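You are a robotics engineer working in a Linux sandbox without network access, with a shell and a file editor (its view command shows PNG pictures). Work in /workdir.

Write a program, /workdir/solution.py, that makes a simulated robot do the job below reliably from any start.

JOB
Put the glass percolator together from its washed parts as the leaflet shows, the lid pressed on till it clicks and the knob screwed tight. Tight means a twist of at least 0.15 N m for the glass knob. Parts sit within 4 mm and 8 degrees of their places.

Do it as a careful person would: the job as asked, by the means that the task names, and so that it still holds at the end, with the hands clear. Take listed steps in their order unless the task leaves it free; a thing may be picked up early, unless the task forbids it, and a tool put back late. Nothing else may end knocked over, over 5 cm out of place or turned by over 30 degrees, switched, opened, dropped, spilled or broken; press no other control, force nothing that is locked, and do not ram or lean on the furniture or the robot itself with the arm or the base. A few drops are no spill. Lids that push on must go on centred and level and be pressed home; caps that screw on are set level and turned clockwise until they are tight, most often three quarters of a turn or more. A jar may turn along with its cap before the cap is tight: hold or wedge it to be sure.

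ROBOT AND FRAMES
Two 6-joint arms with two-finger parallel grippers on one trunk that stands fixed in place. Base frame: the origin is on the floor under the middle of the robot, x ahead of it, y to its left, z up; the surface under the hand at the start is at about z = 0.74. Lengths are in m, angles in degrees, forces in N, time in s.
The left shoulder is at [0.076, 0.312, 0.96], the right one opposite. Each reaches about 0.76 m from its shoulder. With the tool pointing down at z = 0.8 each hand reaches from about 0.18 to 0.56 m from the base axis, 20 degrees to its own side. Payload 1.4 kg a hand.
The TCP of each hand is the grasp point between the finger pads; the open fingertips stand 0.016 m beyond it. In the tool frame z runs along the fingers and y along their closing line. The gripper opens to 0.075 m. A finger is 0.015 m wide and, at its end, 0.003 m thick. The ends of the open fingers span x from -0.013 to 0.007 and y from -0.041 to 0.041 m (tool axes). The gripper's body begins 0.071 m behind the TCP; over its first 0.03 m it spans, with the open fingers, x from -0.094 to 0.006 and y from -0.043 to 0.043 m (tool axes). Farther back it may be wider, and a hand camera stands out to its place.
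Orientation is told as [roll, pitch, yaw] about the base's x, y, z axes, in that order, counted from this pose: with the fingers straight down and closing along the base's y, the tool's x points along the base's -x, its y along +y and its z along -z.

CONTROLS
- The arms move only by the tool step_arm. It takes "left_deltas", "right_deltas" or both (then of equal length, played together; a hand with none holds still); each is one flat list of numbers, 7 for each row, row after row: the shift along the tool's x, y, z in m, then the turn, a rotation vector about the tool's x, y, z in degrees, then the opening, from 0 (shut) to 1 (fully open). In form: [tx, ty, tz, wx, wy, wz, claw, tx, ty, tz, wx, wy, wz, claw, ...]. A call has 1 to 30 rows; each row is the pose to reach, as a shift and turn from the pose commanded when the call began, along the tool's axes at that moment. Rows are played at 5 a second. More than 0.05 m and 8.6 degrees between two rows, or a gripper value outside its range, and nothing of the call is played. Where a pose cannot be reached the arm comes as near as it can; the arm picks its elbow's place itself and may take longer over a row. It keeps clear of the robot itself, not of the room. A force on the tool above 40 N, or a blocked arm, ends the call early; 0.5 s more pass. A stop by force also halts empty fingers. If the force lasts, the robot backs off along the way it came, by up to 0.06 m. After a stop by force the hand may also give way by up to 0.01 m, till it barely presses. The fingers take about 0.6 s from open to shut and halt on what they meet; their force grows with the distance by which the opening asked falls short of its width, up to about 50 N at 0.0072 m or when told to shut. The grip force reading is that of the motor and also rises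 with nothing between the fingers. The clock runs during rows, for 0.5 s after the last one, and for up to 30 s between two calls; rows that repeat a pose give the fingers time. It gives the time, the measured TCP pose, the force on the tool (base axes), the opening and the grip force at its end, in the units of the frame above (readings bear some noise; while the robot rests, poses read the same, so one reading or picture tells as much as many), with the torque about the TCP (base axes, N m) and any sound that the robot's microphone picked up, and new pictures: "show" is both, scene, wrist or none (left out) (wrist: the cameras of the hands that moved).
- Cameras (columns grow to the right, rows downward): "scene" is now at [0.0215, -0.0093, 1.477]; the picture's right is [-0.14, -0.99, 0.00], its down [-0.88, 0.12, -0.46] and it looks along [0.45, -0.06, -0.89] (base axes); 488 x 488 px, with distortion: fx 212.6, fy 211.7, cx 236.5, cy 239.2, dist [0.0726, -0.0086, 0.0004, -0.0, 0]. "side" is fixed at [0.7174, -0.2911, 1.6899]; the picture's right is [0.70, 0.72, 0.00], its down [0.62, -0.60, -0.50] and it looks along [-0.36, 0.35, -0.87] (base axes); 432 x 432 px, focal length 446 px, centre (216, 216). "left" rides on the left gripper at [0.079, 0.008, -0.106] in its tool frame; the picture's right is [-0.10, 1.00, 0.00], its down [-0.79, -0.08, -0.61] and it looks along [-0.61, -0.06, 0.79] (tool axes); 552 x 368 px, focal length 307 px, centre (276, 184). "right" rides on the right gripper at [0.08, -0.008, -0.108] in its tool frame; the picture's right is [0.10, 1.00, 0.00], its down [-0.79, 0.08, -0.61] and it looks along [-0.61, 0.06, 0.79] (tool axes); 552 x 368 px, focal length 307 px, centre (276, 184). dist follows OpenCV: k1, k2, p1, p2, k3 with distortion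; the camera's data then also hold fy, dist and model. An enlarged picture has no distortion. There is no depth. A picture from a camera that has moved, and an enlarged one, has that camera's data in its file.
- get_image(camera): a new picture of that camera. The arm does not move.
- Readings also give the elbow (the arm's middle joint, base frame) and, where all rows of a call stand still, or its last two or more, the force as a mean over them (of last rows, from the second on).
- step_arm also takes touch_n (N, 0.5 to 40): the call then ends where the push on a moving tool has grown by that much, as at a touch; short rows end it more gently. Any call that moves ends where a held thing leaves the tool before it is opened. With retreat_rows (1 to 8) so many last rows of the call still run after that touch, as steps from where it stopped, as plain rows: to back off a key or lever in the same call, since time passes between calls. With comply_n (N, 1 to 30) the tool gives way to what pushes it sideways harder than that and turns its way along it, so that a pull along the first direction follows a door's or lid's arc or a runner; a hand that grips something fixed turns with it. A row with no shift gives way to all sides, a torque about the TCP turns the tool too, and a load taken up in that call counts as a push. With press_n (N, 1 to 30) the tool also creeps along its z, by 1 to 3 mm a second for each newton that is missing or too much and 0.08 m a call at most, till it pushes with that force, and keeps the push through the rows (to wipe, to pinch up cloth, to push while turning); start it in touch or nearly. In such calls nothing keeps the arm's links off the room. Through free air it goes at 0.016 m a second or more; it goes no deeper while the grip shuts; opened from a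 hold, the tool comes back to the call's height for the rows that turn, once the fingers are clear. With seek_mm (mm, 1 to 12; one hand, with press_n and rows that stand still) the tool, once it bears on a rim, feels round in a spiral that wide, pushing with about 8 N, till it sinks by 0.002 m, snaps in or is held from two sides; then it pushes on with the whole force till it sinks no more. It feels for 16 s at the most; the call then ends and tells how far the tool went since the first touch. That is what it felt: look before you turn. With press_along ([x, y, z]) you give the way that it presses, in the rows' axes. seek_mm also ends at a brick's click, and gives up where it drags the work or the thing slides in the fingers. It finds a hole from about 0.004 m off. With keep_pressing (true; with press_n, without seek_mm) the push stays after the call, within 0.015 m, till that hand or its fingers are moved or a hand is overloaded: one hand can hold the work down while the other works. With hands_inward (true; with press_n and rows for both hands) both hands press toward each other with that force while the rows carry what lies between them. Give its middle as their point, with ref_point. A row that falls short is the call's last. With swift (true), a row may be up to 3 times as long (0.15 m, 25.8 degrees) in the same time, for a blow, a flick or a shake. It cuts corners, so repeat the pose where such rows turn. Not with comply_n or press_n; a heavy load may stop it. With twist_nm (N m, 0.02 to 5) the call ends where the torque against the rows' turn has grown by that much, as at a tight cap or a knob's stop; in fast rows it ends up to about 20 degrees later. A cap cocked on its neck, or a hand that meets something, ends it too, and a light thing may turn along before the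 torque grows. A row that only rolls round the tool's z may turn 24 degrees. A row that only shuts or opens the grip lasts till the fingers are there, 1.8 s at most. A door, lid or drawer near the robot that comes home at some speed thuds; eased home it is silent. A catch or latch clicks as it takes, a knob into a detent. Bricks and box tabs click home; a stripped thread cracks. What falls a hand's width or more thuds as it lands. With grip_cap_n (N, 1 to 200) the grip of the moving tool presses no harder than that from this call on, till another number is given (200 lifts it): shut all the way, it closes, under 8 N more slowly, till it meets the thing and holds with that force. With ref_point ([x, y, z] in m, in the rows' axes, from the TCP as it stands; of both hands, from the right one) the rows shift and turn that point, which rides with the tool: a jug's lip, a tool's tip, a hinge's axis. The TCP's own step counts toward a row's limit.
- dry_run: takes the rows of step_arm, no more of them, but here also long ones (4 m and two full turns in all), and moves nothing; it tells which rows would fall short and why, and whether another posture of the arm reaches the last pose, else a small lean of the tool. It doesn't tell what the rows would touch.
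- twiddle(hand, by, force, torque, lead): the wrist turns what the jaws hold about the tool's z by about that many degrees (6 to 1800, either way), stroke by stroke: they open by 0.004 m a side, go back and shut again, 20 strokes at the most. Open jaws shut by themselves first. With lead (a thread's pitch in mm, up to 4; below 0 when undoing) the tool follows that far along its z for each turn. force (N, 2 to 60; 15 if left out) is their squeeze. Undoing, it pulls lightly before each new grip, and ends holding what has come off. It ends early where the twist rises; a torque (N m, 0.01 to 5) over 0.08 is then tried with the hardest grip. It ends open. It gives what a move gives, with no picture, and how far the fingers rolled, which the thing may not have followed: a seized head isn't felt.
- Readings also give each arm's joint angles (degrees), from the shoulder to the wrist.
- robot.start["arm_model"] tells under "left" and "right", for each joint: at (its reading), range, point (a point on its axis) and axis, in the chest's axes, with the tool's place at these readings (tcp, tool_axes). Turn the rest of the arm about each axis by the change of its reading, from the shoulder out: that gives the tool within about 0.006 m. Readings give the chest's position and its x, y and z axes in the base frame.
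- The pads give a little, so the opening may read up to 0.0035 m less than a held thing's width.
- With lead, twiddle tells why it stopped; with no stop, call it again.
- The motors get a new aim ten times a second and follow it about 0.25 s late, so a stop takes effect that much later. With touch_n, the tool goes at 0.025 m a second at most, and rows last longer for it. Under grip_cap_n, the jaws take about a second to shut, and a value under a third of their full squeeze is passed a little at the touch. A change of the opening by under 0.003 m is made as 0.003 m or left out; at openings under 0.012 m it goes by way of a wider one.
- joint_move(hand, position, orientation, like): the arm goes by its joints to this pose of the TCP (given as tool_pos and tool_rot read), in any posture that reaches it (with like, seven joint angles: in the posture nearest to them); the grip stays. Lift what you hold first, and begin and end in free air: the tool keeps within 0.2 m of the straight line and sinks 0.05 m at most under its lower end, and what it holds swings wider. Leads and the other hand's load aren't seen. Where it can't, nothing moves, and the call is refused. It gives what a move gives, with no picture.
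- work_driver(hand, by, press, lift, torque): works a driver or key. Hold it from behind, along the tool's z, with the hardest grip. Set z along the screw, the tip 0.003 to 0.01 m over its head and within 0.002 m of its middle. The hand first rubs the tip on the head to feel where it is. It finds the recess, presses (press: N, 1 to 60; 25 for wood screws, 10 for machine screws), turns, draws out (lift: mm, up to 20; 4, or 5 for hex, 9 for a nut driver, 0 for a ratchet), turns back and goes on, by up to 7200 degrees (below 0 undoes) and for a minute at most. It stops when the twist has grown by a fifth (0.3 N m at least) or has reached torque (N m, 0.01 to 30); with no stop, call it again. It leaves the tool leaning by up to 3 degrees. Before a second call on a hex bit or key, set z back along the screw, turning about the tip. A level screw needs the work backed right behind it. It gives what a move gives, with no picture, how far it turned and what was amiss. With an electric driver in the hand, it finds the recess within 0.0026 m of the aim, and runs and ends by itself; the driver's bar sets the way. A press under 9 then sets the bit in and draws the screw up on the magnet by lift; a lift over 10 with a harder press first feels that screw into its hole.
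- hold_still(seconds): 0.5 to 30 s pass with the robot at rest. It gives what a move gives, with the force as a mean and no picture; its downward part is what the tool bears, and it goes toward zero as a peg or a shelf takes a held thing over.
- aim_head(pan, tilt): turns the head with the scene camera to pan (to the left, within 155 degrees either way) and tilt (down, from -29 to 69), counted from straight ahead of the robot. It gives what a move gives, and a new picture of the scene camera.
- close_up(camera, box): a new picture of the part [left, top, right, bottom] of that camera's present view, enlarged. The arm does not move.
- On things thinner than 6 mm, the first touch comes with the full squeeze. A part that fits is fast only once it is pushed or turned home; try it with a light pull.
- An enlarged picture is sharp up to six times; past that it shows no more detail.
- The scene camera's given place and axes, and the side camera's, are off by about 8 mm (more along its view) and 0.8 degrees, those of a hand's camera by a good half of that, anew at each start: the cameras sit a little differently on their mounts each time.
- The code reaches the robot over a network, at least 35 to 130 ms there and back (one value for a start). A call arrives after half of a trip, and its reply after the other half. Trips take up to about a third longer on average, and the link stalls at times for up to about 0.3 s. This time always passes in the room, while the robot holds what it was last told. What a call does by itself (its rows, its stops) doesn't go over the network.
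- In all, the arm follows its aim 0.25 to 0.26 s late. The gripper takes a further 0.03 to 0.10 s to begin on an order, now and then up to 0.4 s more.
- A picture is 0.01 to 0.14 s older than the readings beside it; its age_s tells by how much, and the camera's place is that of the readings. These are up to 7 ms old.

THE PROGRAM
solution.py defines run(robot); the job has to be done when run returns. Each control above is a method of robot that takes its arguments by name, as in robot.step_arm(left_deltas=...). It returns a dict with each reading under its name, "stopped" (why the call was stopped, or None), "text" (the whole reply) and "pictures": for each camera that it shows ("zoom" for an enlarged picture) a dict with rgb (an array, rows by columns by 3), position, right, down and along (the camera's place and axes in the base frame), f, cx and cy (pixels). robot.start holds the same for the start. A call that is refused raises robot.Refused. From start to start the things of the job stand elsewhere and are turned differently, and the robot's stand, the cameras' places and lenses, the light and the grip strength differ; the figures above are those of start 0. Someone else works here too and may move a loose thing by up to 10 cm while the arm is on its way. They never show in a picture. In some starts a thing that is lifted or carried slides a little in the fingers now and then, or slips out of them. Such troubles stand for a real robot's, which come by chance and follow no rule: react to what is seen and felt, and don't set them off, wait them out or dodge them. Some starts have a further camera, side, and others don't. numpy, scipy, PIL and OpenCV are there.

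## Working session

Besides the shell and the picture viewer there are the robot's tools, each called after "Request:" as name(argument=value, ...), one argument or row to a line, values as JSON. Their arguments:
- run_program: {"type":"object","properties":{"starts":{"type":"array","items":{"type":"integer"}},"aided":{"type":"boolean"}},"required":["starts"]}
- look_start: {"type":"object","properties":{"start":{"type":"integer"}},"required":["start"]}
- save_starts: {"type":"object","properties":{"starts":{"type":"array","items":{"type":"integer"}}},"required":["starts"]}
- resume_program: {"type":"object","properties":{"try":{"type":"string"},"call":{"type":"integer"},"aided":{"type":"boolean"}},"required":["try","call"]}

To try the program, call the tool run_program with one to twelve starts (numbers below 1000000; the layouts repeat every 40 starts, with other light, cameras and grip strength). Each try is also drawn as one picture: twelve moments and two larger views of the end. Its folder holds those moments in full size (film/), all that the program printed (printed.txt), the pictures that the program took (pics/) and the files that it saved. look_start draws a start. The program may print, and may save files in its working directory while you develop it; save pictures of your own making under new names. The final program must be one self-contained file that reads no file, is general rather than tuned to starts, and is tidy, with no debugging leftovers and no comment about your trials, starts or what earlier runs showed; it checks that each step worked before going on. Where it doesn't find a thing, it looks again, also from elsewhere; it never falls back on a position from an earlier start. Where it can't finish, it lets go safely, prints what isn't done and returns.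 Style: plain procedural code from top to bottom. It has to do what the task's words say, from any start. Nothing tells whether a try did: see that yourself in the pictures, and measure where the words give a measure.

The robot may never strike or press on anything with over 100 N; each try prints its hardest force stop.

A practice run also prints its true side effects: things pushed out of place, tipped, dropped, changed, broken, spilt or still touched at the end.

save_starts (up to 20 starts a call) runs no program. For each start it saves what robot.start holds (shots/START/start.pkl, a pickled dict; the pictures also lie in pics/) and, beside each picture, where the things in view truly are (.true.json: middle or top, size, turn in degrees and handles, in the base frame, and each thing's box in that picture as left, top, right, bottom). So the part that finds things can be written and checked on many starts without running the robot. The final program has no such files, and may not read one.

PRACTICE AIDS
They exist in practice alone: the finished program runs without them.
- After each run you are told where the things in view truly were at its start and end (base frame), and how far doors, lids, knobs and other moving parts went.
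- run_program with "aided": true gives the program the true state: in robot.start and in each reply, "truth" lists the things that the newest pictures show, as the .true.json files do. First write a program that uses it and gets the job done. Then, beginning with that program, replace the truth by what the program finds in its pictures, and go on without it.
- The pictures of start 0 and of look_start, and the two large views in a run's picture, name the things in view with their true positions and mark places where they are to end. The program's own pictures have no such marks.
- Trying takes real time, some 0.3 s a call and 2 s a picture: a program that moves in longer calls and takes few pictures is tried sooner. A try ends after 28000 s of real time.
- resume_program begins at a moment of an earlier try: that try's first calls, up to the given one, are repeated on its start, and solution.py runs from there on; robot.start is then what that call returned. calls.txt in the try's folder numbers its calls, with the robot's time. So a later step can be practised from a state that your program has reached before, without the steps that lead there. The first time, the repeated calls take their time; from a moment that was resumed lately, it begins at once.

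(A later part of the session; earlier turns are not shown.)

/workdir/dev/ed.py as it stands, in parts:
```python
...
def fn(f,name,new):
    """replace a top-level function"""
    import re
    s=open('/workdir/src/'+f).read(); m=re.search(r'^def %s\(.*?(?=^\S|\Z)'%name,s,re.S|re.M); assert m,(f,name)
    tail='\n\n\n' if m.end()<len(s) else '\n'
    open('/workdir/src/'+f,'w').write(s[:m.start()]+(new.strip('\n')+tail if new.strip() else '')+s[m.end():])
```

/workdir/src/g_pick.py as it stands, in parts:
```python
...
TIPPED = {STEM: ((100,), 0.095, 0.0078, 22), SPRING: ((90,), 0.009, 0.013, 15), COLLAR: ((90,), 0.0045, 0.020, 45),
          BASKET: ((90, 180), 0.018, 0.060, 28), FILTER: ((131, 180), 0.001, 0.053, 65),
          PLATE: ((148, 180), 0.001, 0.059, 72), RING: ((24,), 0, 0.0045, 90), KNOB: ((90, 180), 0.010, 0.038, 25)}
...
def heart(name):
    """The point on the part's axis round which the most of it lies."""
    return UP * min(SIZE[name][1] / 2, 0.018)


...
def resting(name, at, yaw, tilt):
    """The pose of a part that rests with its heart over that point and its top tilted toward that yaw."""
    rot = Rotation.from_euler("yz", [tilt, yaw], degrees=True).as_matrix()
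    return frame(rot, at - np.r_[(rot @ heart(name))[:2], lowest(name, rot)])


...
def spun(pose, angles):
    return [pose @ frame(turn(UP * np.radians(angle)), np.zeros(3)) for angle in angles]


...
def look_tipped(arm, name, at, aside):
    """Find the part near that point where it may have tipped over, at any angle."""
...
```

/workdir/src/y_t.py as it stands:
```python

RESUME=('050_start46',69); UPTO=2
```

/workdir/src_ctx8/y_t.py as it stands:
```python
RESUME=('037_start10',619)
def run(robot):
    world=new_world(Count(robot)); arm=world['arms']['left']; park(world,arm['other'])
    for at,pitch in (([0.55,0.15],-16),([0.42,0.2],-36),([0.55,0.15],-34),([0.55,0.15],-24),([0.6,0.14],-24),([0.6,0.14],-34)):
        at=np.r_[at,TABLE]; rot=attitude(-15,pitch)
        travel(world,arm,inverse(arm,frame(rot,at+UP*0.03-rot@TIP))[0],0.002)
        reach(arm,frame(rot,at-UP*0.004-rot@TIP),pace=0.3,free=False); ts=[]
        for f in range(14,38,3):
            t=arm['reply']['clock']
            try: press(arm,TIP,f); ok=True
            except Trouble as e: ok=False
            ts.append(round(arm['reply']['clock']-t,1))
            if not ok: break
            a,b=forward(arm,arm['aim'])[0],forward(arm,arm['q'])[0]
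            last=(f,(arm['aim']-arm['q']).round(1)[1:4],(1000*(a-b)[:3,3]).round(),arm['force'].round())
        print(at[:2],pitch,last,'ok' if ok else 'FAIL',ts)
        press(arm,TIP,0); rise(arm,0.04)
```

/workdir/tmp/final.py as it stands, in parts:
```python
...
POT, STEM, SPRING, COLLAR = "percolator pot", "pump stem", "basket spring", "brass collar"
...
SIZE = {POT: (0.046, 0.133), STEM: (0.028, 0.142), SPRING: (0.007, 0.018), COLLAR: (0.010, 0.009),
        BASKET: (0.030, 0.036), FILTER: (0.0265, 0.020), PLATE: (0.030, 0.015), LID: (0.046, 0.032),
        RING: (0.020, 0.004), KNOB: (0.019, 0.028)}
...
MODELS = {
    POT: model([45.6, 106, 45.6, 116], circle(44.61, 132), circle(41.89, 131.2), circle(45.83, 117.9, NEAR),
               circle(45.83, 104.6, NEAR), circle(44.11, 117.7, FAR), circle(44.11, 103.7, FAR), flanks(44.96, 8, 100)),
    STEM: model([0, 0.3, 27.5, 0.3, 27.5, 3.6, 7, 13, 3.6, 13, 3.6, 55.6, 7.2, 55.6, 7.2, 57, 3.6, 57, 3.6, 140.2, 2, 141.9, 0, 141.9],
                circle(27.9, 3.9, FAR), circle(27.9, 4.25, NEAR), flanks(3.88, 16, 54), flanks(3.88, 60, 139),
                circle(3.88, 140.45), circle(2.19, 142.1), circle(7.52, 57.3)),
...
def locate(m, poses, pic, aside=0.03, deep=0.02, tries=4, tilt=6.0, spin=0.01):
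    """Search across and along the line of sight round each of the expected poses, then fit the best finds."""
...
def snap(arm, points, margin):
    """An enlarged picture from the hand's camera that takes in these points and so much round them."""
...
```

```bash
cd /workdir; dev/lg.sh 054_start46 170 | head; grep "look basket" runs/054_start46/log.txt; cat > tmp/e1.py <<'E'
import sys; sys.path.insert(0,'/workdir/dev')
from ed import *
fn('g_pick.py','look_tipped','''def look_tipped(arm, name, at, aside):
    """Find the part near that point in any of the ways in which it can rest."""
    pic = snap(arm, at[None] + heart(name), aside + max(SIZE[name]))
    yaws = range(0, 180 if name == SPRING else 360, 5 if name == STEM else 10)
    poses = [resting(name, at, yaw, tilt) for tilt in (0, *TIPPED[name][0]) for yaw in (yaws if tilt % 180 else [0])]
    if name == SPRING:
        poses = [each for pose in poses for each in spun(pose, (0, 90, 180, 270))]
    return locate(MODELS[name], poses, pic, aside, 0, 12, spin=30 if name == SPRING else 0.01)
''')
E
python3 tmp/e1.py; cat dev/final.py; python3 dev/final.py tmp/final.py; cat src/f_survey.py
```

```text
  69 route spring cost=0.86 left=0.0 yaw=45.9 pitch=-22.0 goal=0.0
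  86 picked spring grasp=[ 2.09  0.09 19.99] open=13.0 pitch=-22.11 roll=-0.25 true-pot [-36.41 127.21] z 45 tilt 0 | bel [-40.09 128.04  43.82] F [-1.  0. -0.]
  107 entered spring ok=1.0 true-pot [-0.41  0.21] z 138 tilt 2 | bel [ -0.96  -1.02 137.92] F [-1. -1. -0.]
  109 lowered spring  true-pot [-0.41  1.21] z 75 tilt 1 | bel [ 0.32 -0.04 74.44] F [1. 1. 0.]
  112 released spring  true-pot [-0.41  1.21] z 62 tilt 0 F [-0. -0. -0.]
PRINT 115 giving up: upto
PRINT 118 not done: brass collar, coffee basket, mesh filter, spreader plate, pot lid, sealing ring, glass knob
PRINT 119 END 132s [('stem', 4, 0), ('spring', 62, 0), ('collar', 0, 0), ('basket', 0, 0), ('filter', 0, 0), ('plate', 0, 0), ('lid', 0, 0), ('ring', 20, 0), ('knob', 0, 
peak MB 123
   look basket spring s0.54 d [10.26 11.18  5.53] tilt [-1.3  -1.73]
   look basket spring s0.57 d [ 0.12  1.74 -0.89] tilt [-0.46 -0.27]
   look basket spring s0.55 d [ 0.23  0.66 -0.13] tilt [-0.09 -0.55]
   look basket spring s0.51 d [-0.11 -0.04  0.07] tilt [ 0.29 -0.2 ]
   look basket spring s0.53 d [ 0.43 -0.01 -0.26] tilt [-0.02  0.41]
   look basket spring s0.54 d [-0.26 -0.02  0.18] tilt [0.43 0.21]
   look basket spring s0.54 d [ 0.31  0.02 -0.21] tilt [-0.06 -0.07]
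import glob,re,ast,sys
src=''.join(open(f).read().strip('\n')+'\n\n\n' for f in sorted(glob.glob('/workdir/src/[a-w]_*.py')))
src=''.join(l for l in src.splitlines(True) if not re.match(r'\s*note\(',l)).rstrip('\n')+'\n'
tree=ast.parse(src)
out=sys.argv[1] if len(sys.argv)>1 else '/workdir/solution.py'
open(out,'w').write(src)
loads=[n.id for n in ast.walk(tree) if isinstance(n,ast.Name) and isinstance(n.ctx,ast.Load)]
top=set()
for n in tree.body:
    if isinstance(n,(ast.FunctionDef,ast.ClassDef)): top.add(n.name)
    elif isinstance(n,ast.Assign): top|={x.id for t in n.targets for x in ast.walk(t) if isinstance(x,ast.Name)}
    elif isinstance(n,(ast.Import,ast.ImportFrom)): top|={(a.asname or a.name) for a in n.names}
print('unused top',[t for t in top if t not in loads])
import builtins
for f in tree.body:
    if isinstance(f,ast.FunctionDef):
        st={n.id for n in ast.walk(f) if isinstance(n,ast.Name) and isinstance(n.ctx,ast.Store)}|{a.arg for a in ast.walk(f) if isinstance(a,ast.arg)}|{h.name for h in ast.walk(f) if isinstance(h,ast.ExceptHandler) and h.name}
        ld={n.id for n in ast.walk(f) if isinstance(n,ast.Name) and isinstance(n.ctx,ast.Load)}
        if st-ld-{'_'}: print(f.name,'unused',st-ld-{'_'})
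        if ld-st-top-set(dir(builtins)): print(f.name,'UNDEFINED',ld-st-top-set(dir(builtins)))
        if st&top: print(f.name,'shadows',st&top)
L=src.splitlines(); print(len(L),'lines; over 130:',sum(len(l)>130 for l in L),'over 120:',sum(len(l)>120 for l in L))
unused top ['run']
posts shadows {'reach'}
raised shadows {'reach'}
edge_offsets shadows {'reach'}
behind_solid shadows {'rise'}
fit shadows {'reach'}
polish shadows {'sight'}
hand_picture shadows {'covered'}
standing_things shadows {'foot'}
candidates shadows {'on_table'}
find_parts shadows {'place'}
on_table shadows {'sight'}
2271 lines; over 130: 17 over 120: 63


# ---------------------------------------------------------------- finding the parts with the head camera

VIEW_LOW, VIEW_HIGH, VIEW_SCALE = np.array([0.10, -0.76]), np.array([0.92, 0.76]), 1300


def head_tile(robot, shot, corners):
    """An enlarged picture from the head camera that takes in these points."""
    x = project({"camera": camera_of(shot), "f": 1, "centre": 0}, corners)[0]
    k1, k2, _, _, k3 = shot.get("dist", np.zeros(5))
    r2 = (x ** 2).sum(1, keepdims=True)
    uv = x * shot["f"] * (1 + k1 * r2 + k2 * r2 ** 2 + k3 * r2 ** 3) + [shot["cx"], shot["cy"]]
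    size = np.array(shot["rgb"].shape[1::-1])
    half = size * np.clip((np.ptp(uv, axis=0) / size).max() + 0.01, 0.17, 0.99) / 2
    middle = np.clip((uv.min(0) + uv.max(0)) / 2, half, size - half)
    return prepare(robot.close_up(camera="scene", box=np.r_[middle - half, middle + half].tolist())["pictures"]["zoom"])


def head_tiles(robot):
    """Enlarged pictures of the whole table."""
    shot = robot.aim_head(pan=0, tilt=60)["pictures"]["scene"]
    xs, ys = (VIEW_LOW[0], 0.46, VIEW_HIGH[0]), np.linspace(VIEW_LOW[1], VIEW_HIGH[1], 5)
    return [head_tile(robot, shot, np.array([[x, y, TABLE] for x in xs[i:i + 2] for y in ys[j:j + 2]]))
            for i in range(2) for j in range(4)]


def from_above(tiles, table=None):
    """Join pictures that were taken from one place into one that looks straight down on the table.
    The table's extent is found in it unless that is given."""
    eye = tiles[0]["camera"][:3, 3]
    size = tuple(np.rint((VIEW_HIGH - VIEW_LOW) * VIEW_SCALE).astype(int)[::-1].tolist())
    cy, cx = (VIEW_HIGH - eye[:2]) * VIEW_SCALE + 0.5
    rays = np.c_[[0, -1 / VIEW_SCALE, 0], [-1 / VIEW_SCALE, 0, 0], np.r_[VIEW_HIGH, TABLE] - eye]
    rgb, best = np.zeros(size[::-1] + (3,), np.uint8), np.zeros(size[::-1], np.float32)
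    for tile in tiles:
        warp = np.c_[tile["f"] * np.eye(3, 2), np.r_[tile["centre"], 1]] @ tile["camera"][:3, :3].T @ rays
        depth = cv2.distanceTransform(np.pad(tile["free"][1:-1, 1:-1], 1).astype(np.uint8), cv2.DIST_C, 3)
        inside = cv2.warpPerspective(depth, warp, size, flags=cv2.WARP_INVERSE_MAP)
        rgb[inside > best] = cv2.warpPerspective(tile["rgb"], warp, size, flags=cv2.WARP_INVERSE_MAP | cv2.INTER_CUBIC)[inside > best]
        best = np.maximum(best, inside)
    pic = prepare({"rgb": rgb, "position": eye, "right": [0, -1, 0], "down": [-1, 0, 0], "along": -UP,
                   "f": VIEW_SCALE * (eye[2] - TABLE), "cx": cx, "cy": cy})
    pic["free"] = cv2.erode((best > 0).astype(np.uint8), disc(0.003)) > 0
    pic["grain"] = float(np.median(np.hypot(pic["gx"][::3, ::3], pic["gy"][::3, ::3])[pic["free"][::3, ::3]].sum(1))) * 0.7
    see_table(pic)
    if table is not None:
        pic["table"] = table & pic["free"]
    return pic


def disc(radius):
    return cv2.getStructuringElement(cv2.MORPH_ELLIPSE, (2 * int(radius * VIEW_SCALE) + 1,) * 2)


def blobs(mask, least):
    """The connected patches of a mask that are larger than so many square metres, the largest first."""
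    _, labels, stats, _ = cv2.connectedComponentsWithStats(mask.astype(np.uint8))
    return [labels == k for k in 1 + np.argsort(-stats[1:, 4]) if stats[k, 4] > least * VIEW_SCALE ** 2]


def pixels(mask):
    return np.argwhere(mask)[:, ::-1].astype(np.int32)


def value_at(image, pic, points):
    uv = np.clip(np.rint(project(pic, points)[0]).astype(int), 0, np.array(image.shape[1::-1]) - 1)
    return image[uv[..., 1], uv[..., 0]]


def see_table(pic):
    """Mark in the picture what has the table's colour, how much warmer in colour the rest is, how full of edges it is,
    and the table's extent."""
    pic["busy"] = np.minimum(np.hypot(pic["gx"][..., 0], pic["gy"][..., 0]) / (0.04 * pic["lab"][..., 0] + 3 * pic["grain"]), 1)
    lab = cv2.GaussianBlur(pic["lab"], (0, 0), 1.0)
    hue = lab[..., 1:] / (lab[..., :1] + 8)
    middle = np.array([[x, y, TABLE] for x in np.linspace(0.2, 0.6, 20) for y in np.linspace(-0.45, 0.45, 20)])
    samples = value_at(hue, pic, middle)[value_at(pic["free"], pic, middle)]
    alike = (np.linalg.norm(samples[:, None] - samples, axis=2) < 0.04) * np.linalg.norm(samples, axis=1)
    own = np.median(samples[alike[alike.sum(1).argmax()] > 0], axis=0)
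    pic["warm"] = hue[..., 0] - own[0]
    pic["bare"] = pic["free"] & (np.linalg.norm(hue - own, axis=2) < max(0.45 * np.linalg.norm(own), 0.04))
    bare = cv2.morphologyEx(pic["bare"].astype(np.uint8), cv2.MORPH_OPEN, disc(0.006))
    patches = blobs(bare, 0.004)
    hull = cv2.convexHull(pixels(patches[0])[::7]) if patches else np.zeros((3, 2), np.int32)
    pic["table"] = cv2.fillConvexPoly(np.zeros_like(bare), hull, 1) > 0


def standing_things(pic):
    """Boxes for the leaflet and other large things at the back, from the line where each meets the table."""
    other = cv2.morphologyEx((pic["table"] & ~pic["bare"]).astype(np.uint8), cv2.MORPH_CLOSE, disc(0.004))
    boxes, eye = [], pic["camera"][:3, 3] * [1, 1, 0]
    border = cv2.erode(pic["table"].astype(np.uint8), disc(0.005), borderValue=0) == 0
    for blob in blobs(cv2.morphologyEx(other, cv2.MORPH_OPEN, disc(0.036)), 0.004):
        points = onto_plane(pic, pixels(blob)[::5], TABLE)
        island = blob.sum() < 0.011 * VIEW_SCALE ** 2 and not (blob & border).any()
        if island or np.hypot(*points[:, :2].T).max() < 0.78:
            continue
        bearing, distance = np.rint(2 * heading(points - eye)), np.hypot(*(points - eye)[:, :2].T)
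        foot = np.array([points[bearing == b][distance[bearing == b].argmin()] for b in np.unique(bearing)])
        backs = level(heading(foot.mean(0)) + np.arange(-50, 50.1, 0.5))
        depth = backs @ foot.T
        votes = (np.abs(depth[..., None] - depth[:, None]) < 0.003).sum(2)
        k, i = np.unravel_index(votes.argmax(), votes.shape)
        along = np.cross(UP, backs[k])
        span = foot[np.abs(depth[k] - depth[k, i]) < 0.04] @ along
        lean = turn(along * np.radians(18 if np.ptp(span) > 0.25 else 0))
        pose = frame(lean @ np.c_[backs[k], along, UP], backs[k] * depth[k, i] + UP * TABLE)
        boxes.append((pose, np.array([0, span.min() - 0.015, -0.02]), np.array([0.15, span.max() + 0.015, 0.29])))
        pic["table"] &= cv2.dilate(blob.astype(np.uint8), disc(0.008)) == 0
    return boxes


def find_board(pic):
    """The wooden board's pose, or None. A part of it may be hidden under the robot."""
    wood = cv2.morphologyEx(((pic["warm"] > 0.27) & pic["table"]).astype(np.uint8), cv2.MORPH_OPEN, disc(0.003))
    votes = (wood - 1.0 * pic["bare"])[::3, ::3].astype(np.float32)
    across = np.arange(-42, 43) * 3 / VIEW_SCALE
    offsets = np.dstack(np.broadcast_arrays(-across[:, None], -across, 0))
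    best = 0.0015 * (VIEW_SCALE / 3) ** 2, None
    for yaw in np.arange(0, 180, 3.0):
        shape = (np.abs(offsets @ level(yaw)) < 0.087) & (np.abs(offsets @ level(yaw + 90)) < 0.033)
        _, score, _, uv = cv2.minMaxLoc(cv2.filter2D(votes, -1, shape.astype(np.float32), borderType=cv2.BORDER_CONSTANT))
        if score > best[0]:
            best = score, frame(turn(UP * np.radians(yaw)), onto_plane(pic, np.array(uv) * 3, TABLE + 0.011) - UP * 0.011)
    return best[1]


def rests_on(world, name, at):
    """The height of what a part at this point stands on: the table, the board, or the board's blocks for the ring."""
    if world["board"] is None or name == POT:
        return TABLE
    x, y, _ = np.abs(carry(np.linalg.inv(world["board"]), at))
    if name == RING and np.hypot(x - BLOCKS, y) < 0.014:
        return TABLE + 0.020
    return TABLE + 0.012 * (x < 0.085 and y < 0.032)


def candidates(world, pic, name):
    """Places in the picture where the upright part's edges fit, each with its score. A closed pot is found by its lid."""
    closed = name == POT and LID in world["stack"]
    m, lift, found = MODELS[LID if closed else name], UP * (PLACE[LID][2] if closed else 0.015 * (name == RING)), []
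    step = 0.07 if SIZE[name][1] > 0.1 else 0.13
    for x in np.arange(VIEW_LOW[0] + step / 2, VIEW_HIGH[0] - 0.06, step):
        for y in np.arange(VIEW_LOW[1] + step / 2, VIEW_HIGH[1], step):
            middle = np.array([x, y, TABLE])
            if value_at(pic["table"], pic, middle + step / 2 * level(np.arange(0, 360, 45))).any():
                scale = project(pic, middle + lift + UP * m["at"][:, 2].mean())[1] / pic["f"]
                for score, shift in slide(m, upright(middle + lift), pic, int(step / 2 / scale) + 3, 1.3):
                    found.append((score, middle + pic["camera"][:3, :2] @ shift * scale))
    out = []
    for _, at in sorted(found, key=lambda x: -x[0]):
        on_table = value_at(pic["table"], pic, np.array([at, at - level(0) * (SIZE[name][0] + 0.015)])).any()
        if len(out) < 8 and on_table and all(np.linalg.norm(at - other) > 0.004 for _, other in out):
            pose, score, _ = fit(m, upright(at + lift), [pic], (0.01, 0.01, 0.008, 0.7, 0.7, 0.01), reaches=(4, 3, 2, 2))
            middle = m["at"][:, 2].mean() * UP
            uv, height = project(pic, carry(pose, middle))[0], middle[2] + lift[2] * closed
            ground = rests_on(world, name, onto_plane(pic, uv, TABLE + 0.01 + height))
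            out.append((score, onto_plane(pic, uv, ground + height) - UP * height))
    return out


HANDLE = np.array([[52, 111], [62, 112], [72, 108], [79, 98], [82, 85], [82, 70], [81, 55]]) / 1000
SPOUT = np.array([[-48, 105], [-56, 118], [-64, 132]]) / 1000


def with_handle(pic, at):
    """The pot's pose, with x toward its black handle."""
    yaws = np.arange(0, 360, 3.0)
    points = at + level(yaws)[:, None] * HANDLE[:, :1] + UP * HANDLE[:, 1:]
    light = value_at(cv2.blur(pic["lab"][..., 0], (7, 7)), pic, points).mean(1)
    return frame(turn(UP * np.radians(yaws[light.argmin()])), at)


def covered(pic, name, pose):
    """How much the part covers each pixel of the picture: fully, or a little where it is the pot's glass."""
    mask = np.zeros(pic["free"].shape, np.float32)
    edge = np.rint(outline(MODELS[name], pose, pic)[1]).astype(np.int32)
    height = MODELS[name]["at"][:, 2]
    if name == POT:
        base = project(pic, pose[:3, 3] + 0.046 * level(np.arange(0, 360, 20)))[0].astype(np.int32)
        cv2.fillConvexPoly(mask, cv2.convexHull(np.vstack([edge, base])), 0.25)
        lines = [project(pic, carry(pose, np.insert(path, 1, 0, axis=1)))[0].astype(np.int32) for path in (HANDLE, SPOUT)]
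        cv2.polylines(mask, lines, False, 1, 40)
        cv2.polylines(mask, [cv2.convexHull(edge[height > 0.13])], True, 1, 10)
        return mask
    for piece in (edge[height < 0.02], edge[height > 0.015]) if name == STEM else (edge,):
        cv2.fillConvexPoly(mask, cv2.convexHull(piece), 1)
    return cv2.dilate(mask, disc(0.0016))


def spring_pixels(pic, taken):
    """The spring is too fine to be found by its edges from afar: it is a small spot that is steel grey and full of edges."""
    left = (taken < 1) & pic["table"]
    steel = ~pic["bare"] & (pic["warm"] > 0) & (pic["warm"] < 0.32)
    small, large = disc(0.0055), disc(0.0165)
    kernel = np.pad(small / small.sum(), (len(large) - len(small)) // 2) - 0.6 * large / large.sum()
    cues = [np.maximum(cv2.filter2D((left * cue).astype(np.float32), -1, kernel), 0) for cue in (steel, pic["busy"])]
    score = np.sqrt(cues[0] * cues[1]) * (1 - taken) * cv2.erode(pic["table"].astype(np.uint8), disc(0.008))
    v, u = np.nonzero((score >= cv2.dilate(score, disc(0.012))) & (score > 0.4))
    return np.c_[u, v][np.argsort(-score[v, u])]


def ring_pixels(pic, taken):
    """The ring is the only red thing on the table."""
    red = (pic["lab"][..., 2] > 0.2 * pic["lab"][..., 0] + 2) & ~pic["bare"] & pic["table"] & (taken == 0)
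    patches = [pixels(blob) for blob in blobs(cv2.morphologyEx(red.astype(np.uint8), cv2.MORPH_CLOSE, disc(0.005)), 0.0001)]
    return [(uv.min(0) + uv.max(0)) / 2 for uv in patches if np.ptp(uv, axis=0).max() < 0.055 * VIEW_SCALE]


def island_pixels(world, pic, taken, name):
    """Patches on the table that nothing known accounts for and that are about as large as the part."""
    wood = np.zeros(taken.shape, np.uint8)
    if world["board"] is not None:
        corners = carry(world["board"], box_corners(BOARD) * [1.05, 1.15, 1])
        cv2.fillConvexPoly(wood, cv2.convexHull(project(pic, corners)[0].astype(np.int32)), 1)
    odd = ((pic["busy"] > 0.9) | ~pic["bare"] & (wood == 0)) & (cv2.dilate(taken, disc(0.003)) == 0)
    odd = cv2.morphologyEx(cv2.morphologyEx(odd.astype(np.uint8), cv2.MORPH_CLOSE, disc(0.002)), cv2.MORPH_OPEN, disc(0.004))
    area, found = np.pi * SIZE[name][0] ** 2, []
    for blob in blobs(odd, 0.3 * area):
        if pic["table"][blob].mean() > 0.95 and blob.sum() < 4 * area * VIEW_SCALE ** 2:
            depth = cv2.distanceTransform(blob.astype(np.uint8), cv2.DIST_L2, 3)
            found.append((abs(np.log(blob.sum() / area / VIEW_SCALE ** 2)), pixels(depth > 0.7 * depth.max()).mean(0)))
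    return [uv for _, uv in sorted(found, key=lambda x: x[0])]


def odd_spots(world, pic, taken, name):
    """Places where the part may be, although its edges have not been made out there; the likeliest first."""
    uv = {SPRING: spring_pixels, RING: ring_pixels}[name](pic, taken) if name in (SPRING, RING) else island_pixels(world, pic, taken, name)
    spots = onto_plane(pic, np.reshape(uv, (-1, 2)), TABLE + (0.012 if name == RING else min(SIZE[name][1] / 2, 0.018)))
    return [np.r_[at[:2], rests_on(world, name, at)] for at in spots if misses(world, name, at) == 0 and at[0] < 0.76]


def misses(world, name, at):
    """How often a hand has looked for the part there in vain."""
    return sum(part == name and np.hypot(*(at - spot)[:2]) < 0.02 for part, spot in world["not at"])


SEEN = {POT: 0.35, STEM: 0.36, COLLAR: 0.52, BASKET: 0.5, FILTER: 0.55, PLATE: 0.5, LID: 0.37, RING: 0.5, KNOB: 0.3}


def find_parts(world, pic, names):
    """Give each of these parts the best place in the picture that no surer part has taken.
    Also gives how much of each pixel is accounted for by them."""
    places = [(score / SEEN[name], name, upright(at)) for name in names if name != SPRING
              for score, at in candidates(world, pic, name) if misses(world, name, at) < 2]
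    found, taken = {}, np.zeros(pic["free"].shape, np.float32)
    for sureness, name, pose in sorted(places, key=lambda x: -x[0] - 10 * (x[1] == POT and x[0] > 1.3)):
        if sureness < 1 or name in found:
            continue
        pose = with_handle(pic, pose[:3, 3]) if name == POT else pose
        own = covered(pic, name, pose)
        apart = all(np.hypot(*(pose - place)[:2, 3]) > max(SIZE[name][0], SIZE[other][0]) for other, place in found.items())
        if apart and taken[own > 0].mean() < 0.7:
            found[name], taken = pose, np.maximum(taken, own)
            for part, place in world["stack"].items() if name == POT else ():
                taken = np.maximum(taken, covered(pic, part, pose @ place))
    return found, taken


def loose_parts(world):
    """The pot, and the parts that are neither in it nor in a hand."""
    held = [arm["held"] for arm in world["arms"].values()]
    return [name for name in SIZE if name not in world["stack"] and name not in held]


def map_table(world, pic):
    """Note where everything is. A part whose edges are not made out is thought to be at the likeliest odd spot."""
    world["boxes"] = standing_things(pic)
    world["board"] = find_board(pic)
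    world["parts"], taken = find_parts(world, pic, loose_parts(world))
    world["table"], world["rough"] = pic["table"], set()
    for name in sorted(set(loose_parts(world)) - set(world["parts"]), key=list(SIZE).index):
        for at in odd_spots(world, pic, taken, name)[:1]:
            world["parts"][name] = upright(at)
            world["rough"].add(name)
            taken = np.maximum(taken, covered(pic, name, upright(at)))
    grid = np.array([[x, y, TABLE] for x in np.arange(0.25, 0.6, 0.03) for y in np.arange(-0.48, 0.5, 0.03)])
    world["spots"] = grid[value_at(cv2.erode(pic["table"].astype(np.uint8), disc(0.05)), pic, grid) > 0]


def survey(world):
    """Fold the arms away and find everything on the table."""
    for arm in world["arms"].values():
        park(world, arm)
    map_table(world, from_above(head_tiles(world["robot"])))
```

```bash
cd /workdir; python3 -c "import black" 2>&1; python3 -c "import yapf" 2>&1; python3 -c "import pyflakes" 2>&1|tail -1; for f in src/[a-w]_*.py; do awk -v f=$(basename $f) 'length($0)>120 && $0 !~ /^ *note\(/ {print f":"NR":"length($0)}' $f; done | tr '\n' ' '
```

```text
Traceback (most recent call last):
  File "<string>", line 1, in <module>
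    import black
ModuleNotFoundError: No module named 'black'
Traceback (most recent call last):
  File "<string>", line 1, in <module>
    import yapf
ModuleNotFoundError: No module named 'yapf'
ModuleNotFoundError: No module named 'pyflakes'
a_head.py:78:122 b_arm.py:99:125 b_arm.py:142:121 c_plan.py:9:129 c_plan.py:23:122 c_plan.py:49:123 c_plan.py:82:131 c_plan.py:107:123 d_vision.py:94:135 d_vision.py:98:132 d_vision.py:104:121 d_vision.py:114:123 d_vision.py:256:126 d_vision.py:300:125 e_eye.py:68:131 f_survey.py:40:134 f_survey.py:45:123 f_survey.py:74:128 f_survey.py:123:122 f_survey.py:125:122 f_survey.py:140:122 f_survey.py:155:121 f_survey.py:183:122 f_survey.py:193:125 f_survey.py:207:124 f_survey.py:218:125 f_survey.py:229:139 f_survey.py:253:124 g_pick.py:9:133 g_pick.py:66:123 g_pick.py:75:125 g_pick.py:84:122 g_pick.py:92:122 g_pick.py:97:136 g_pick.py:105:126 g_pick.py:109:121 g_pick.py:138:124 g_pick.py:169:132 h_place.py:10:128 h_place.py:23:146 h_place.py:41:124 h_place.py:46:121 h_place.py:53:137 h_place.py:81:125 h_place.py:91:137 h_place.py:106:129 h_place.py:108:139 h_place.py:169:122 h_place.py:220:125 h_place.py:327:123 i_knob.py:25:141 i_knob.py:70:124 i_knob.py:84:133 j_route.py:43:124 j_route.py:65:124 j_route.py:88:122 j_route.py:116:135 j_route.py:137:127 j_route.py:149:121 j_route.py:170:134 j_route.py:193:122 k_main.py:59:123 k_main.py:67:122 
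```

```bash
cd /workdir; echo > src/y_t.py; dev/b.sh x_dev.py y_t.py
```

```text
(no output)
```

Request:
run_program(
  starts=[48,55,41,45,52,62,59,65],
  aided=true,
)

```text
start 48: the program ran to its end; ended at 1021 s after 711 calls; force stops 0; side effects: none; picture: runs/055_start48/film.png
truly, at the start (base frame, m): percolator pot middle [0.405, -0.186, 0.806], turned 128.0 degrees; pump stem middle [0.368, -0.015, 0.811], turned 109.0 degrees; basket spring middle [0.346, 0.291, 0.749], turned 111.0 degrees; brass collar middle [0.539, 0.216, 0.744], turned 89.0 degrees; coffee basket middle [0.422, -0.355, 0.758], turned -87.0 degrees; mesh filter middle [0.259, -0.147, 0.75], turned 49.0 degrees; spreader plate middle [0.478, 0.212, 0.748], turned 159.0 degrees; sealing ring middle [0.355, 0.074, 0.762], turned -84.0 degrees; pot lid middle [0.23, -0.345, 0.756], turned -6.0 degrees; glass knob middle [0.335, -0.522, 0.754], turned 118.0 degrees; draining board middle [0.35, 0.124, 0.75], turned -84.0 degrees
truly, at the end (base frame, m): percolator pot middle [0.361, -0.122, 0.806], turned 137.0 degrees; pump stem middle [0.369, -0.13, 0.815], turned 74.0 degrees; basket spring middle [0.368, -0.13, 0.811], turned 94.0 degrees; brass collar middle [0.369, -0.13, 0.824], turned 49.0 degrees; coffee basket middle [0.369, -0.13, 0.847], turned -39.0 degrees; mesh filter middle [0.368, -0.13, 0.841], turned 59.0 degrees; spreader plate middle [0.369, -0.13, 0.872], turned 113.0 degrees; sealing ring middle [0.37, -0.131, 0.885], turned -76.0 degrees; pot lid middle [0.37, -0.131, 0.881], turned 15.0 degrees; glass knob middle [0.37, -0.131, 0.901], turned 170.0 degrees
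pump stem: the pump stem is not where it was
The percolator is put together.
END 1242s [('stem', 4, 0), ('spring', 62, 0), ('collar', 80, 0), ('basket', 89, 0), ('filter', 91, 0), ('plate', 125, 0), ('lid', 125, 0), ('ring', 143, 0), ('knob', 147, 0)]

start 55: the program ran to its end; ended at 1052 s after 761 calls; force stops 0; side effects: none; picture: runs/055_start55/film.png
truly, at the start (base frame, m): percolator pot middle [0.469, -0.042, 0.806], turned 116.0 degrees; pump stem middle [0.23, 0.11, 0.811], turned 144.0 degrees; basket spring middle [0.356, 0.343, 0.749], turned 33.0 degrees; brass collar middle [0.362, -0.132, 0.746], turned 55.0 degrees; coffee basket middle [0.439, -0.199, 0.758], turned 75.0 degrees; mesh filter middle [0.414, -0.357, 0.75], turned 157.0 degrees; spreader plate middle [0.335, -0.155, 0.748], turned 68.0 degrees; sealing ring middle [0.366, 0.166, 0.762], turned -92.0 degrees; pot lid middle [0.284, -0.299, 0.756], turned 0.0 degrees; glass knob middle [0.233, -0.064, 0.754], turned -53.0 degrees; draining board middle [0.368, 0.216, 0.75], turned -92.0 degrees; leaflet middle [0.672, 0.001, 0.873], turned -94.0 degrees
truly, at the end (base frame, m): percolator pot middle [0.47, -0.042, 0.806], turned 114.0 degrees; pump stem middle [0.474, -0.053, 0.815], turned 102.0 degrees; basket spring middle [0.474, -0.053, 0.811], turned -2.0 degrees; brass collar middle [0.474, -0.053, 0.824], turned 40.0 degrees; coffee basket middle [0.474, -0.054, 0.847], turned 88.0 degrees; spreader plate middle [0.475, -0.054, 0.872], turned 70.0 degrees; sealing ring middle [0.475, -0.053, 0.885], turned -173.0 degrees; pot lid middle [0.475, -0.053, 0.881], turned 64.0 degrees; glass knob middle [0.475, -0.053, 0.901], turned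 -139.0 degrees; draining board middle [0.368, 0.216, 0.75], turned -92.0 degrees
sealing ring: the left hand has no room to look
The percolator is put together.
END 1421s [('stem', 4, 0), ('spring', 62, 0), ('collar', 80, 0), ('basket', 89, 0), ('filter', 91, 0), ('plate', 125, 0), ('lid', 125, 0), ('ring', 143, 0), ('knob', 147, 0)]

start 41: the program ran to its end; ended at 1218 s after 860 calls; force stops 0; side effects: none; picture: runs/055_start41/film.png
truly, at the start (base frame, m): percolator pot middle [0.458, 0.014, 0.806], turned 35.0 degrees; pump stem middle [0.259, 0.029, 0.811], turned -94.0 degrees; basket spring middle [0.412, 0.332, 0.749], turned -138.0 degrees; brass collar middle [0.423, 0.154, 0.744], turned 75.0 degrees; coffee basket middle [0.506, -0.243, 0.758], turned 101.0 degrees; mesh filter middle [0.284, -0.112, 0.75], turned -30.0 degrees; spreader plate middle [0.542, 0.288, 0.748], turned -18.0 degrees; sealing ring middle [0.353, 0.221, 0.762], turned -98.0 degrees; pot lid middle [0.396, -0.314, 0.756], turned 80.0 degrees; glass knob middle [0.463, -0.118, 0.754], turned 154.0 degrees; draining board middle [0.36, 0.27, 0.75], turned -98.0 degrees
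truly, at the end (base frame, m): percolator pot middle [0.459, 0.014, 0.806], turned 32.0 degrees; pump stem middle [0.447, 0.007, 0.815], turned -123.0 degrees; basket spring middle [0.447, 0.006, 0.811], turned 160.0 degrees; brass collar middle [0.447, 0.007, 0.824], turned 59.0 degrees; coffee basket middle [0.447, 0.007, 0.847], turned 132.0 degrees; mesh filter middle [0.447, 0.007, 0.841], turned -48.0 degrees; spreader plate middle [0.447, 0.006, 0.872], turned -56.0 degrees; sealing ring middle [0.448, 0.007, 0.885], turned -150.0 degrees; pot lid middle [0.448, 0.007, 0.881], turned 72.0 degrees; glass knob middle [0.448, 0.007, 0.901], turned 144.0 degrees; draining board middle [0.36, 0.271, 0.75], turned -98.0 degrees
pot lid: the right arm stopped: stopped in row 5 (right hand): the held thing left the tool; the commanded pose is now the measured one
The percolator is put together.
END 1494s [('stem', 4, 0), ('spring', 62, 0), ('collar', 80, 0), ('basket', 89, 0), ('filter', 91, 0), ('plate', 125, 0), ('lid', 125, 0), ('ring', 143, 0), ('knob', 147, 0)]

start 45: the program ran to its end; ended at 955 s after 696 calls; force stops 0; side effects: none; picture: runs/055_start45/film.png
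truly, at the start (base frame, m): percolator pot middle [0.41, -0.095, 0.806], turned 132.0 degrees; pump stem middle [0.554, 0.238, 0.811], turned 39.0 degrees; basket spring middle [0.49, 0.363, 0.749], turned -40.0 degrees; brass collar middle [0.311, 0.1, 0.744], turned -126.0 degrees; coffee basket middle [0.599, -0.046, 0.758], turned 125.0 degrees; mesh filter middle [0.494, -0.328, 0.75], turned 159.0 degrees; spreader plate middle [0.411, 0.087, 0.748], turned -53.0 degrees; sealing ring middle [0.43, 0.211, 0.762], turned -92.0 degrees; pot lid middle [0.61, -0.232, 0.756], turned 18.0 degrees; glass knob middle [0.308, -0.285, 0.754], turned 121.0 degrees; draining board middle [0.431, 0.261, 0.75], turned -92.0 degrees
truly, at the end (base frame, m): percolator pot middle [0.412, -0.097, 0.806], turned 126.0 degrees; pump stem middle [0.418, -0.108, 0.815], turned -9.0 degrees; brass collar middle [0.418, -0.108, 0.824], turned -162.0 degrees; coffee basket middle [0.418, -0.107, 0.847], turned 92.0 degrees; mesh filter middle [0.418, -0.107, 0.841], turned -175.0 degrees; spreader plate middle [0.418, -0.108, 0.872], turned -63.0 degrees; sealing ring middle [0.42, -0.108, 0.885], turned -159.0 degrees; pot lid middle [0.419, -0.108, 0.881], turned 26.0 degrees; glass knob middle [0.419, -0.108, 0.901], turned 171.0 degrees
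The percolator is put together.
END 1248s [('stem', 4, 0), ('spring', 62, 0), ('collar', 80, 0), ('basket', 89, 0), ('filter', 91, 0), ('plate', 125, 0), ('lid', 125, 0), ('ring', 143, 0), ('knob', 147, 0)]

start 52: the program ran to its end; ended at 955 s after 670 calls; force stops 0; side effects: none; picture: runs/055_start52/film.png
truly, at the start (base frame, m): percolator pot middle [0.505, -0.167, 0.806], turned -35.0 degrees; pump stem middle [0.323, -0.146, 0.811], turned 176.0 degrees; basket spring middle [0.472, 0.078, 0.749], turned 113.0 degrees; brass collar middle [0.593, 0.09, 0.744], turned -58.0 degrees; coffee basket middle [0.33, -0.239, 0.758], turned 148.0 degrees; mesh filter middle [0.538, -0.347, 0.75], turned 85.0 degrees; spreader plate middle [0.384, -0.02, 0.748], turned 124.0 degrees; sealing ring middle [0.33, 0.104, 0.762], turned -74.0 degrees; pot lid middle [0.309, -0.403, 0.756], turned -59.0 degrees; glass knob middle [0.428, -0.44, 0.754], turned 17.0 degrees; draining board middle [0.317, 0.152, 0.75], turned -74.0 degrees
truly, at the end (base frame, m): percolator pot middle [0.504, -0.167, 0.806], turned -36.0 degrees; pump stem middle [0.493, -0.159, 0.815], turned 163.0 degrees; basket spring middle [0.492, -0.16, 0.811], turned 44.0 degrees; brass collar middle [0.492, -0.16, 0.824], turned -119.0 degrees; coffee basket middle [0.492, -0.16, 0.847], turned 151.0 degrees; mesh filter middle [0.492, -0.16, 0.841], turned 89.0 degrees; spreader plate middle [0.493, -0.159, 0.872], turned 100.0 degrees; sealing ring middle [0.495, -0.16, 0.885], turned -99.0 degrees; pot lid middle [0.494, -0.159, 0.881], turned -19.0 degrees; glass knob middle [0.494, -0.159, 0.901], turned 31.0 degrees
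The percolator is put together.
END 1287s [('stem', 4, 0), ('spring', 62, 0), ('collar', 80, 0), ('basket', 89, 0), ('filter', 91, 0), ('plate', 125, 0), ('lid', 125, 0), ('ring', 143, 0), ('knob', 147, 0)]

start 62: the program ran to its end; ended at 1339 s after 937 calls; force stops 0; side effects: none; picture: runs/055_start62/film.png
truly, at the start (base frame, m): percolator pot middle [0.432, 0.005, 0.806], turned 114.0 degrees; pump stem middle [0.292, 0.005, 0.811], turned -104.0 degrees; basket spring middle [0.573, 0.22, 0.746], turned -52.0 degrees; brass collar middle [0.422, 0.186, 0.744], turned 36.0 degrees; coffee basket middle [0.485, -0.148, 0.758], turned 164.0 degrees; mesh filter middle [0.52, -0.29, 0.75], turned 19.0 degrees; spreader plate middle [0.536, 0.194, 0.748], turned -87.0 degrees; sealing ring middle [0.192, 0.095, 0.762], turned -92.0 degrees; pot lid middle [0.218, -0.368, 0.756], turned 172.0 degrees; glass knob middle [0.364, -0.414, 0.754], turned 144.0 degrees; draining board middle [0.194, 0.145, 0.75], turned -92.0 degrees
truly, at the end (base frame, m): percolator pot middle [0.434, 0.005, 0.806], turned 111.0 degrees; pump stem middle [0.437, -0.008, 0.815], turned -93.0 degrees; basket spring middle [0.436, -0.007, 0.811], turned -125.0 degrees; brass collar middle [0.437, -0.007, 0.824], turned -18.0 degrees; coffee basket middle [0.437, -0.007, 0.847], turned 179.0 degrees; mesh filter middle [0.437, -0.008, 0.841], turned 37.0 degrees; spreader plate middle [0.437, -0.008, 0.872], turned -117.0 degrees; sealing ring middle [0.439, -0.007, 0.885], turned -73.0 degrees; pot lid middle [0.438, -0.007, 0.881], turned -99.0 degrees; glass knob middle [0.438, -0.007, 0.901], turned 179.0 degrees; draining board middle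 [0.187, 0.158, 0.75], turned -90.0 degrees
basket spring: the left arm stopped: stopped in row 6 (left hand): the held thing left the tool; the commanded pose is now the measured one
pot lid: the right arm stopped: out of reach
sealing ring: the sealing ring is not to be seen in the fingers
The percolator is put together.
END 1641s [('stem', 4, 0), ('spring', 62, 180), ('collar', 80, 0), ('basket', 89, 0), ('filter', 91, 0), ('plate', 125, 0), ('lid', 125, 0), ('ring', 143, 0), ('knob', 147, 0)]

start 59: the program ran to its end; ended at 1220 s after 807 calls; force stops 0; side effects: none; picture: runs/055_start59/film.png
truly, at the start (base frame, m): percolator pot middle [0.449, -0.001, 0.806], turned -133.0 degrees; pump stem middle [0.524, 0.234, 0.811], turned -58.0 degrees; basket spring middle [0.406, 0.364, 0.749], turned -100.0 degrees; brass collar middle [0.548, 0.144, 0.744], turned 28.0 degrees; coffee basket middle [0.4, -0.203, 0.758], turned 65.0 degrees; mesh filter middle [0.482, -0.314, 0.75], turned 52.0 degrees; spreader plate middle [0.551, 0.342, 0.748], turned 17.0 degrees; sealing ring middle [0.341, 0.184, 0.762], turned -109.0 degrees; pot lid middle [0.355, -0.339, 0.756], turned -166.0 degrees; glass knob middle [0.514, -0.394, 0.754], turned -118.0 degrees; draining board middle [0.357, 0.231, 0.75], turned -109.0 degrees
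truly, at the end (base frame, m): percolator pot middle [0.429, 0.014, 0.806], turned 162.0 degrees; pump stem middle [0.441, 0.011, 0.815], turned -154.0 degrees; brass collar middle [0.441, 0.012, 0.824], turned -59.0 degrees; coffee basket middle [0.441, 0.012, 0.847], turned 21.0 degrees; mesh filter middle [0.441, 0.012, 0.841], turned 26.0 degrees; spreader plate middle [0.442, 0.012, 0.872], turned -89.0 degrees; sealing ring middle [0.441, 0.01, 0.885], turned 136.0 degrees; pot lid middle [0.441, 0.01, 0.881], turned 145.0 degrees; glass knob middle [0.441, 0.01, 0.901], turned -172.0 degrees; draining board middle [0.357, 0.231, 0.75], turned -109.0 degrees
glass knob: the left arm stopped: stopped in row 4 (left hand): the arm was blocked; the commanded pose is now the measured one
glass knob: the pot is not where it was
The percolator is put together.
END 1533s [('stem', 4, 0), ('spring', 62, 0), ('collar', 80, 0), ('basket', 89, 0), ('filter', 91, 0), ('plate', 125, 0), ('lid', 125, 0), ('ring', 143, 0), ('knob', 147, 0)]

start 65: the program ran to its end; ended at 1191 s after 847 calls; force stops 0; side effects: none; picture: runs/055_start65/film.png
truly, at the start (base frame, m): percolator pot middle [0.525, 0.32, 0.806], turned -82.0 degrees; pump stem middle [0.536, 0.026, 0.811], turned 134.0 degrees; basket spring middle [0.486, 0.102, 0.749], turned 128.0 degrees; brass collar middle [0.29, 0.347, 0.744], turned -174.0 degrees; coffee basket middle [0.279, -0.124, 0.758], turned 98.0 degrees; mesh filter middle [0.577, -0.271, 0.75], turned -163.0 degrees; spreader plate middle [0.294, 0.247, 0.748], turned -85.0 degrees; sealing ring middle [0.376, 0.245, 0.762], turned -91.0 degrees; pot lid middle [0.335, 0.024, 0.756], turned -99.0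 degrees; glass knob middle [0.435, -0.28, 0.754], turned -68.0 degrees; draining board middle [0.376, 0.295, 0.75], turned -91.0 degrees
truly, at the end (base frame, m): percolator pot middle [0.524, 0.319, 0.806], turned -83.0 degrees; pump stem middle [0.521, 0.332, 0.815], turned 169.0 degrees; basket spring middle [0.521, 0.332, 0.811], turned 153.0 degrees; brass collar middle [0.522, 0.332, 0.824], turned -107.0 degrees; coffee basket middle [0.521, 0.332, 0.847], turned -154.0 degrees; mesh filter middle [0.521, 0.332, 0.841], turned -87.0 degrees; spreader plate middle [0.521, 0.332, 0.872], turned -27.0 degrees; sealing ring middle [0.523, 0.331, 0.885], turned -99.0 degrees; pot lid middle [0.523, 0.332, 0.881], turned -59.0 degrees; glass knob middle [0.523, 0.332, 0.901], turned -1.0 degrees; draining board middle [0.375, 0.295, 0.75], turned -92.0 degrees
brass collar: the left arm stopped: stopped in row 6 (left hand): the held thing left the tool; the commanded pose is now the measured one
coffee basket: the left arm stopped: stopped in row 20 (left hand): the held thing left the tool; the commanded pose is now the measured one
The percolator is put together.
END 1476s [('stem', 4, 0), ('spring', 62, 0), ('collar', 80, 0), ('basket', 89, 0), ('filter', 91, 0), ('plate', 125, 0), ('lid', 125, 0), ('ring', 143, 0), ('knob', 147, 0)]
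```

```bash
cd /workdir; grep -v "   look\| line \|survey" runs/055_start59/log.txt | sed -n '/STATE.*glass knob/,$p' | cut -c1-230 | head -70; grep -h MOVED runs/055_*/log.txt
```

```text
STATE 383 glass knob
  383 route knob cost=0.03 left=0.0 yaw=-9.78 pitch=-22.0 goal=0.0
  397 picked knob grasp=[ 2.86 -0.07 19.84] open=36.5 pitch=-22.76 roll=0.25 true-pot [  56.95 -402.63] z 49 tilt 0 | bel [  53.8  -400.28   49.  ] F [-0.  0. -1.] yaws [-117.0, -122.0, -133.0]
  409 entered knob ok=1.0 true-pot [0.95 0.37] z 153 tilt 0 | bel [ -0.52  -0.11 152.18] F [-1. -1. -1.] yaws [-69.0, -122.0, -133.0]
  410 lowered knob  true-pot [0.95 0.37] z 153 tilt 0 | bel [ -0.52  -0.11 152.18] F [-1. -1. -1.] yaws [-69.0, -122.0, -133.0]
  413 released knob  true-pot [-0.05  0.37] z 153 tilt 0 F [-2. -2. -1.] yaws [-69.0, -122.0, -133.0]
   stacked glass knob s0.58 top [  0.13   0.06 180.02] z 152.0 tilt [ 0.19 -0.02]
  415 stroke knob left=1.0 pitch=-22.0 first=10.08 last=-79.92
  440 twist knob by=6.0 torque=0.07 extra=-0.0 force=16.0 true-pot [-0.05  0.37] z 152 tilt 0 F [-4.  2. 16.] yaws [-163.0, -122.0, -133.0]
  458 twist knob by=6.0 torque=0.11 extra=0.03 force=16.0 true-pot [-0.05  1.37] z 152 tilt 0 F [-3.  2. 16.] yaws [104.0, -122.0, -133.0]
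  488 twist knob by=6.0 torque=0.09 extra=0.02 force=16.0 true-pot [-0.05  1.37] z 151 tilt 0 F [-4.  1. 17.] yaws [11.0, -122.0, -133.0]
  506 twist knob by=6.0 torque=0.03 extra=-0.04 force=16.0 true-pot [-0.05  1.37] z 150 tilt 0 F [-2.  0. 18.] yaws [-83.0, -122.0, -133.0]
  534 twist knob by=6.0 torque=0.05 extra=-0.02 force=16.0 true-pot [-0.05  1.37] z 150 tilt 0 F [-3.  2. 15.] yaws [-178.0, -123.0, -133.0]
  560 twist knob by=6.0 torque=0.11 extra=0.03 force=16.0 true-pot [-0.05  1.37] z 149 tilt 0 F [-4.  2. 16.] yaws [86.0, -123.0, -133.0]
  584 twist knob by=6.0 torque=0.11 extra=0.03 force=16.0 true-pot [-0.05  1.37] z 149 tilt 0 F [-4.  1. 17.] yaws [-8.0, -123.0, -133.0]
  603 twist knob by=6.0 torque=0.09 extra=0.01 force=16.0 true-pot [-0.05  1.37] z 148 tilt 0 F [-2.  1. 17.] yaws [-102.0, -123.0, -133.0]
  632 twist knob by=6.0 torque=0.06 extra=-0.02 force=16.0 true-pot [0.95 1.37] z 148 tilt 0 F [-4.  2. 16.] yaws [163.0, -123.0, -133.0]
  650 twist knob by=6.0 torque=0.08 extra=0.0 force=16.0 true-pot [0.95 1.37] z 147 tilt 0 F [-4.  2. 16.] yaws [69.0, -123.0, -133.0]
  676 twist knob by=6.0 torque=0.07 extra=-0.01 force=16.0 true-pot [0.95 1.37] z 147 tilt 0 F [-2.  1. 17.] yaws [-26.0, -123.0, -133.0]
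  699 twist knob by=54.0 torque=0.23 extra=0.15 force=16.0 true-pot [0.95 1.37] z 147 tilt 0 F [ 3. -3. 16.] yaws [-73.0, -123.0, -133.0]
  702 twist knob by=42.0 torque=0.26 extra=0.18 force=27.0 true-pot [0.95 1.37] z 147 tilt 0 F [-3.  2. 24.] yaws [-78.0, -125.0, -133.0]
  !! 703 stopped in row 4 (left hand): the arm was blocked; the commanded pose is now the measured one []
PRINT 703 glass knob: the left arm stopped: stopped in row 4 (left hand): the arm was blocked; the commanded pose is now the measured one
  704 trouble knob  true-pot [0.8  1.51] z 147 tilt 0 F [-1. -0.  5.] yaws [-81.0, -127.0, -134.0]
  718 stroke knob left=0.0 pitch=-22.0 first=83.67 last=-6.33
  MOVED 743 percolator pot [0.448, -0.002, 0.806] [0.429, 0.015, 0.806] -134.0 162.0 0
  743 twist knob by=6.0 torque=0.23 extra=-0.04 force=16.0 true-pot [ 1.78 -0.35] z 147 tilt 0 F [-2. -2. 16.] yaws [-166.0, 151.0, 162.0]
PRINT 749 glass knob: the pot is not where it was
  750 trouble knob  true-pot [ 0.78 -4.35] z 147 tilt 2 F [1. 2. 1.] yaws [-166.0, 151.0, 162.0]
  763 stroke knob left=1.0 pitch=-16.0 first=24.08 last=-95.92
  796 twist knob by=120.0 torque=0.36 extra=0.28 force=27.0 true-pot [ 0.78 -0.35] z 147 tilt 0 F [ 2. -2. 27.] yaws [-169.0, 148.0, 162.0]
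  798 twist knob by=114.0 torque=0.31 extra=0.23 force=27.0 true-pot [ 0.78 -0.35] z 147 tilt 0 F [ 2. -1. 26.] yaws [-172.0, 145.0, 162.0]
   stacked glass knob s0.72 top [ -0.06  -0.11 174.18] z 146.2 tilt [0.14 0.09]
  804 tight knob  true-pot [ 0.78 -0.35] z 147 tilt 0 F [-2.  2. -1.] yaws [-172.0, 145.0, 162.0]
PRINT 804 fitted: the glass knob
PRINT 806 The percolator is put together.
PRINT 807 END 1533s [('stem', 4, 0), ('spring', 62, 0), ('collar', 80, 0), ('basket', 89, 0), ('filter', 91, 0), ('plate', 125, 0), ('lid', 125, 0), ('ring', 143, 0), ('knob', 147, 0)]
left err [ 0.12  0.36 -0.02  0.26 -1.53 -0.39  0.23 -0.37  4.7  16.82 -1.  ] kick [0.98 3.41 1.   2.04 1.15 0.92 0.49 1.74 1.   1.33 1.15 0.92]
right err [ 0.07  0.2   0.08  0.62  0.53  0.79  0.04 -0.89  1.33  7.33 -5.75] kick [0.68 1.45 1.   1.66 1.15 0.92 0.95 1.73 1.   1.36 1.15 0.92]
peak MB 408
  MOVED 26 percolator pot [0.405, -0.186, 0.806] [0.356, -0.108, 0.806] 128.0 131.0 0
  MOVED 230 percolator pot [0.356, -0.108, 0.806] [0.365, -0.12, 0.806] 131.0 140.0 0
  MOVED 743 percolator pot [0.448, -0.002, 0.806] [0.429, 0.015, 0.806] -134.0 162.0 0
  MOVED 478 draining board [0.194, 0.145, 0.75] [0.187, 0.158, 0.75] -92.0 -90.0 0
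```

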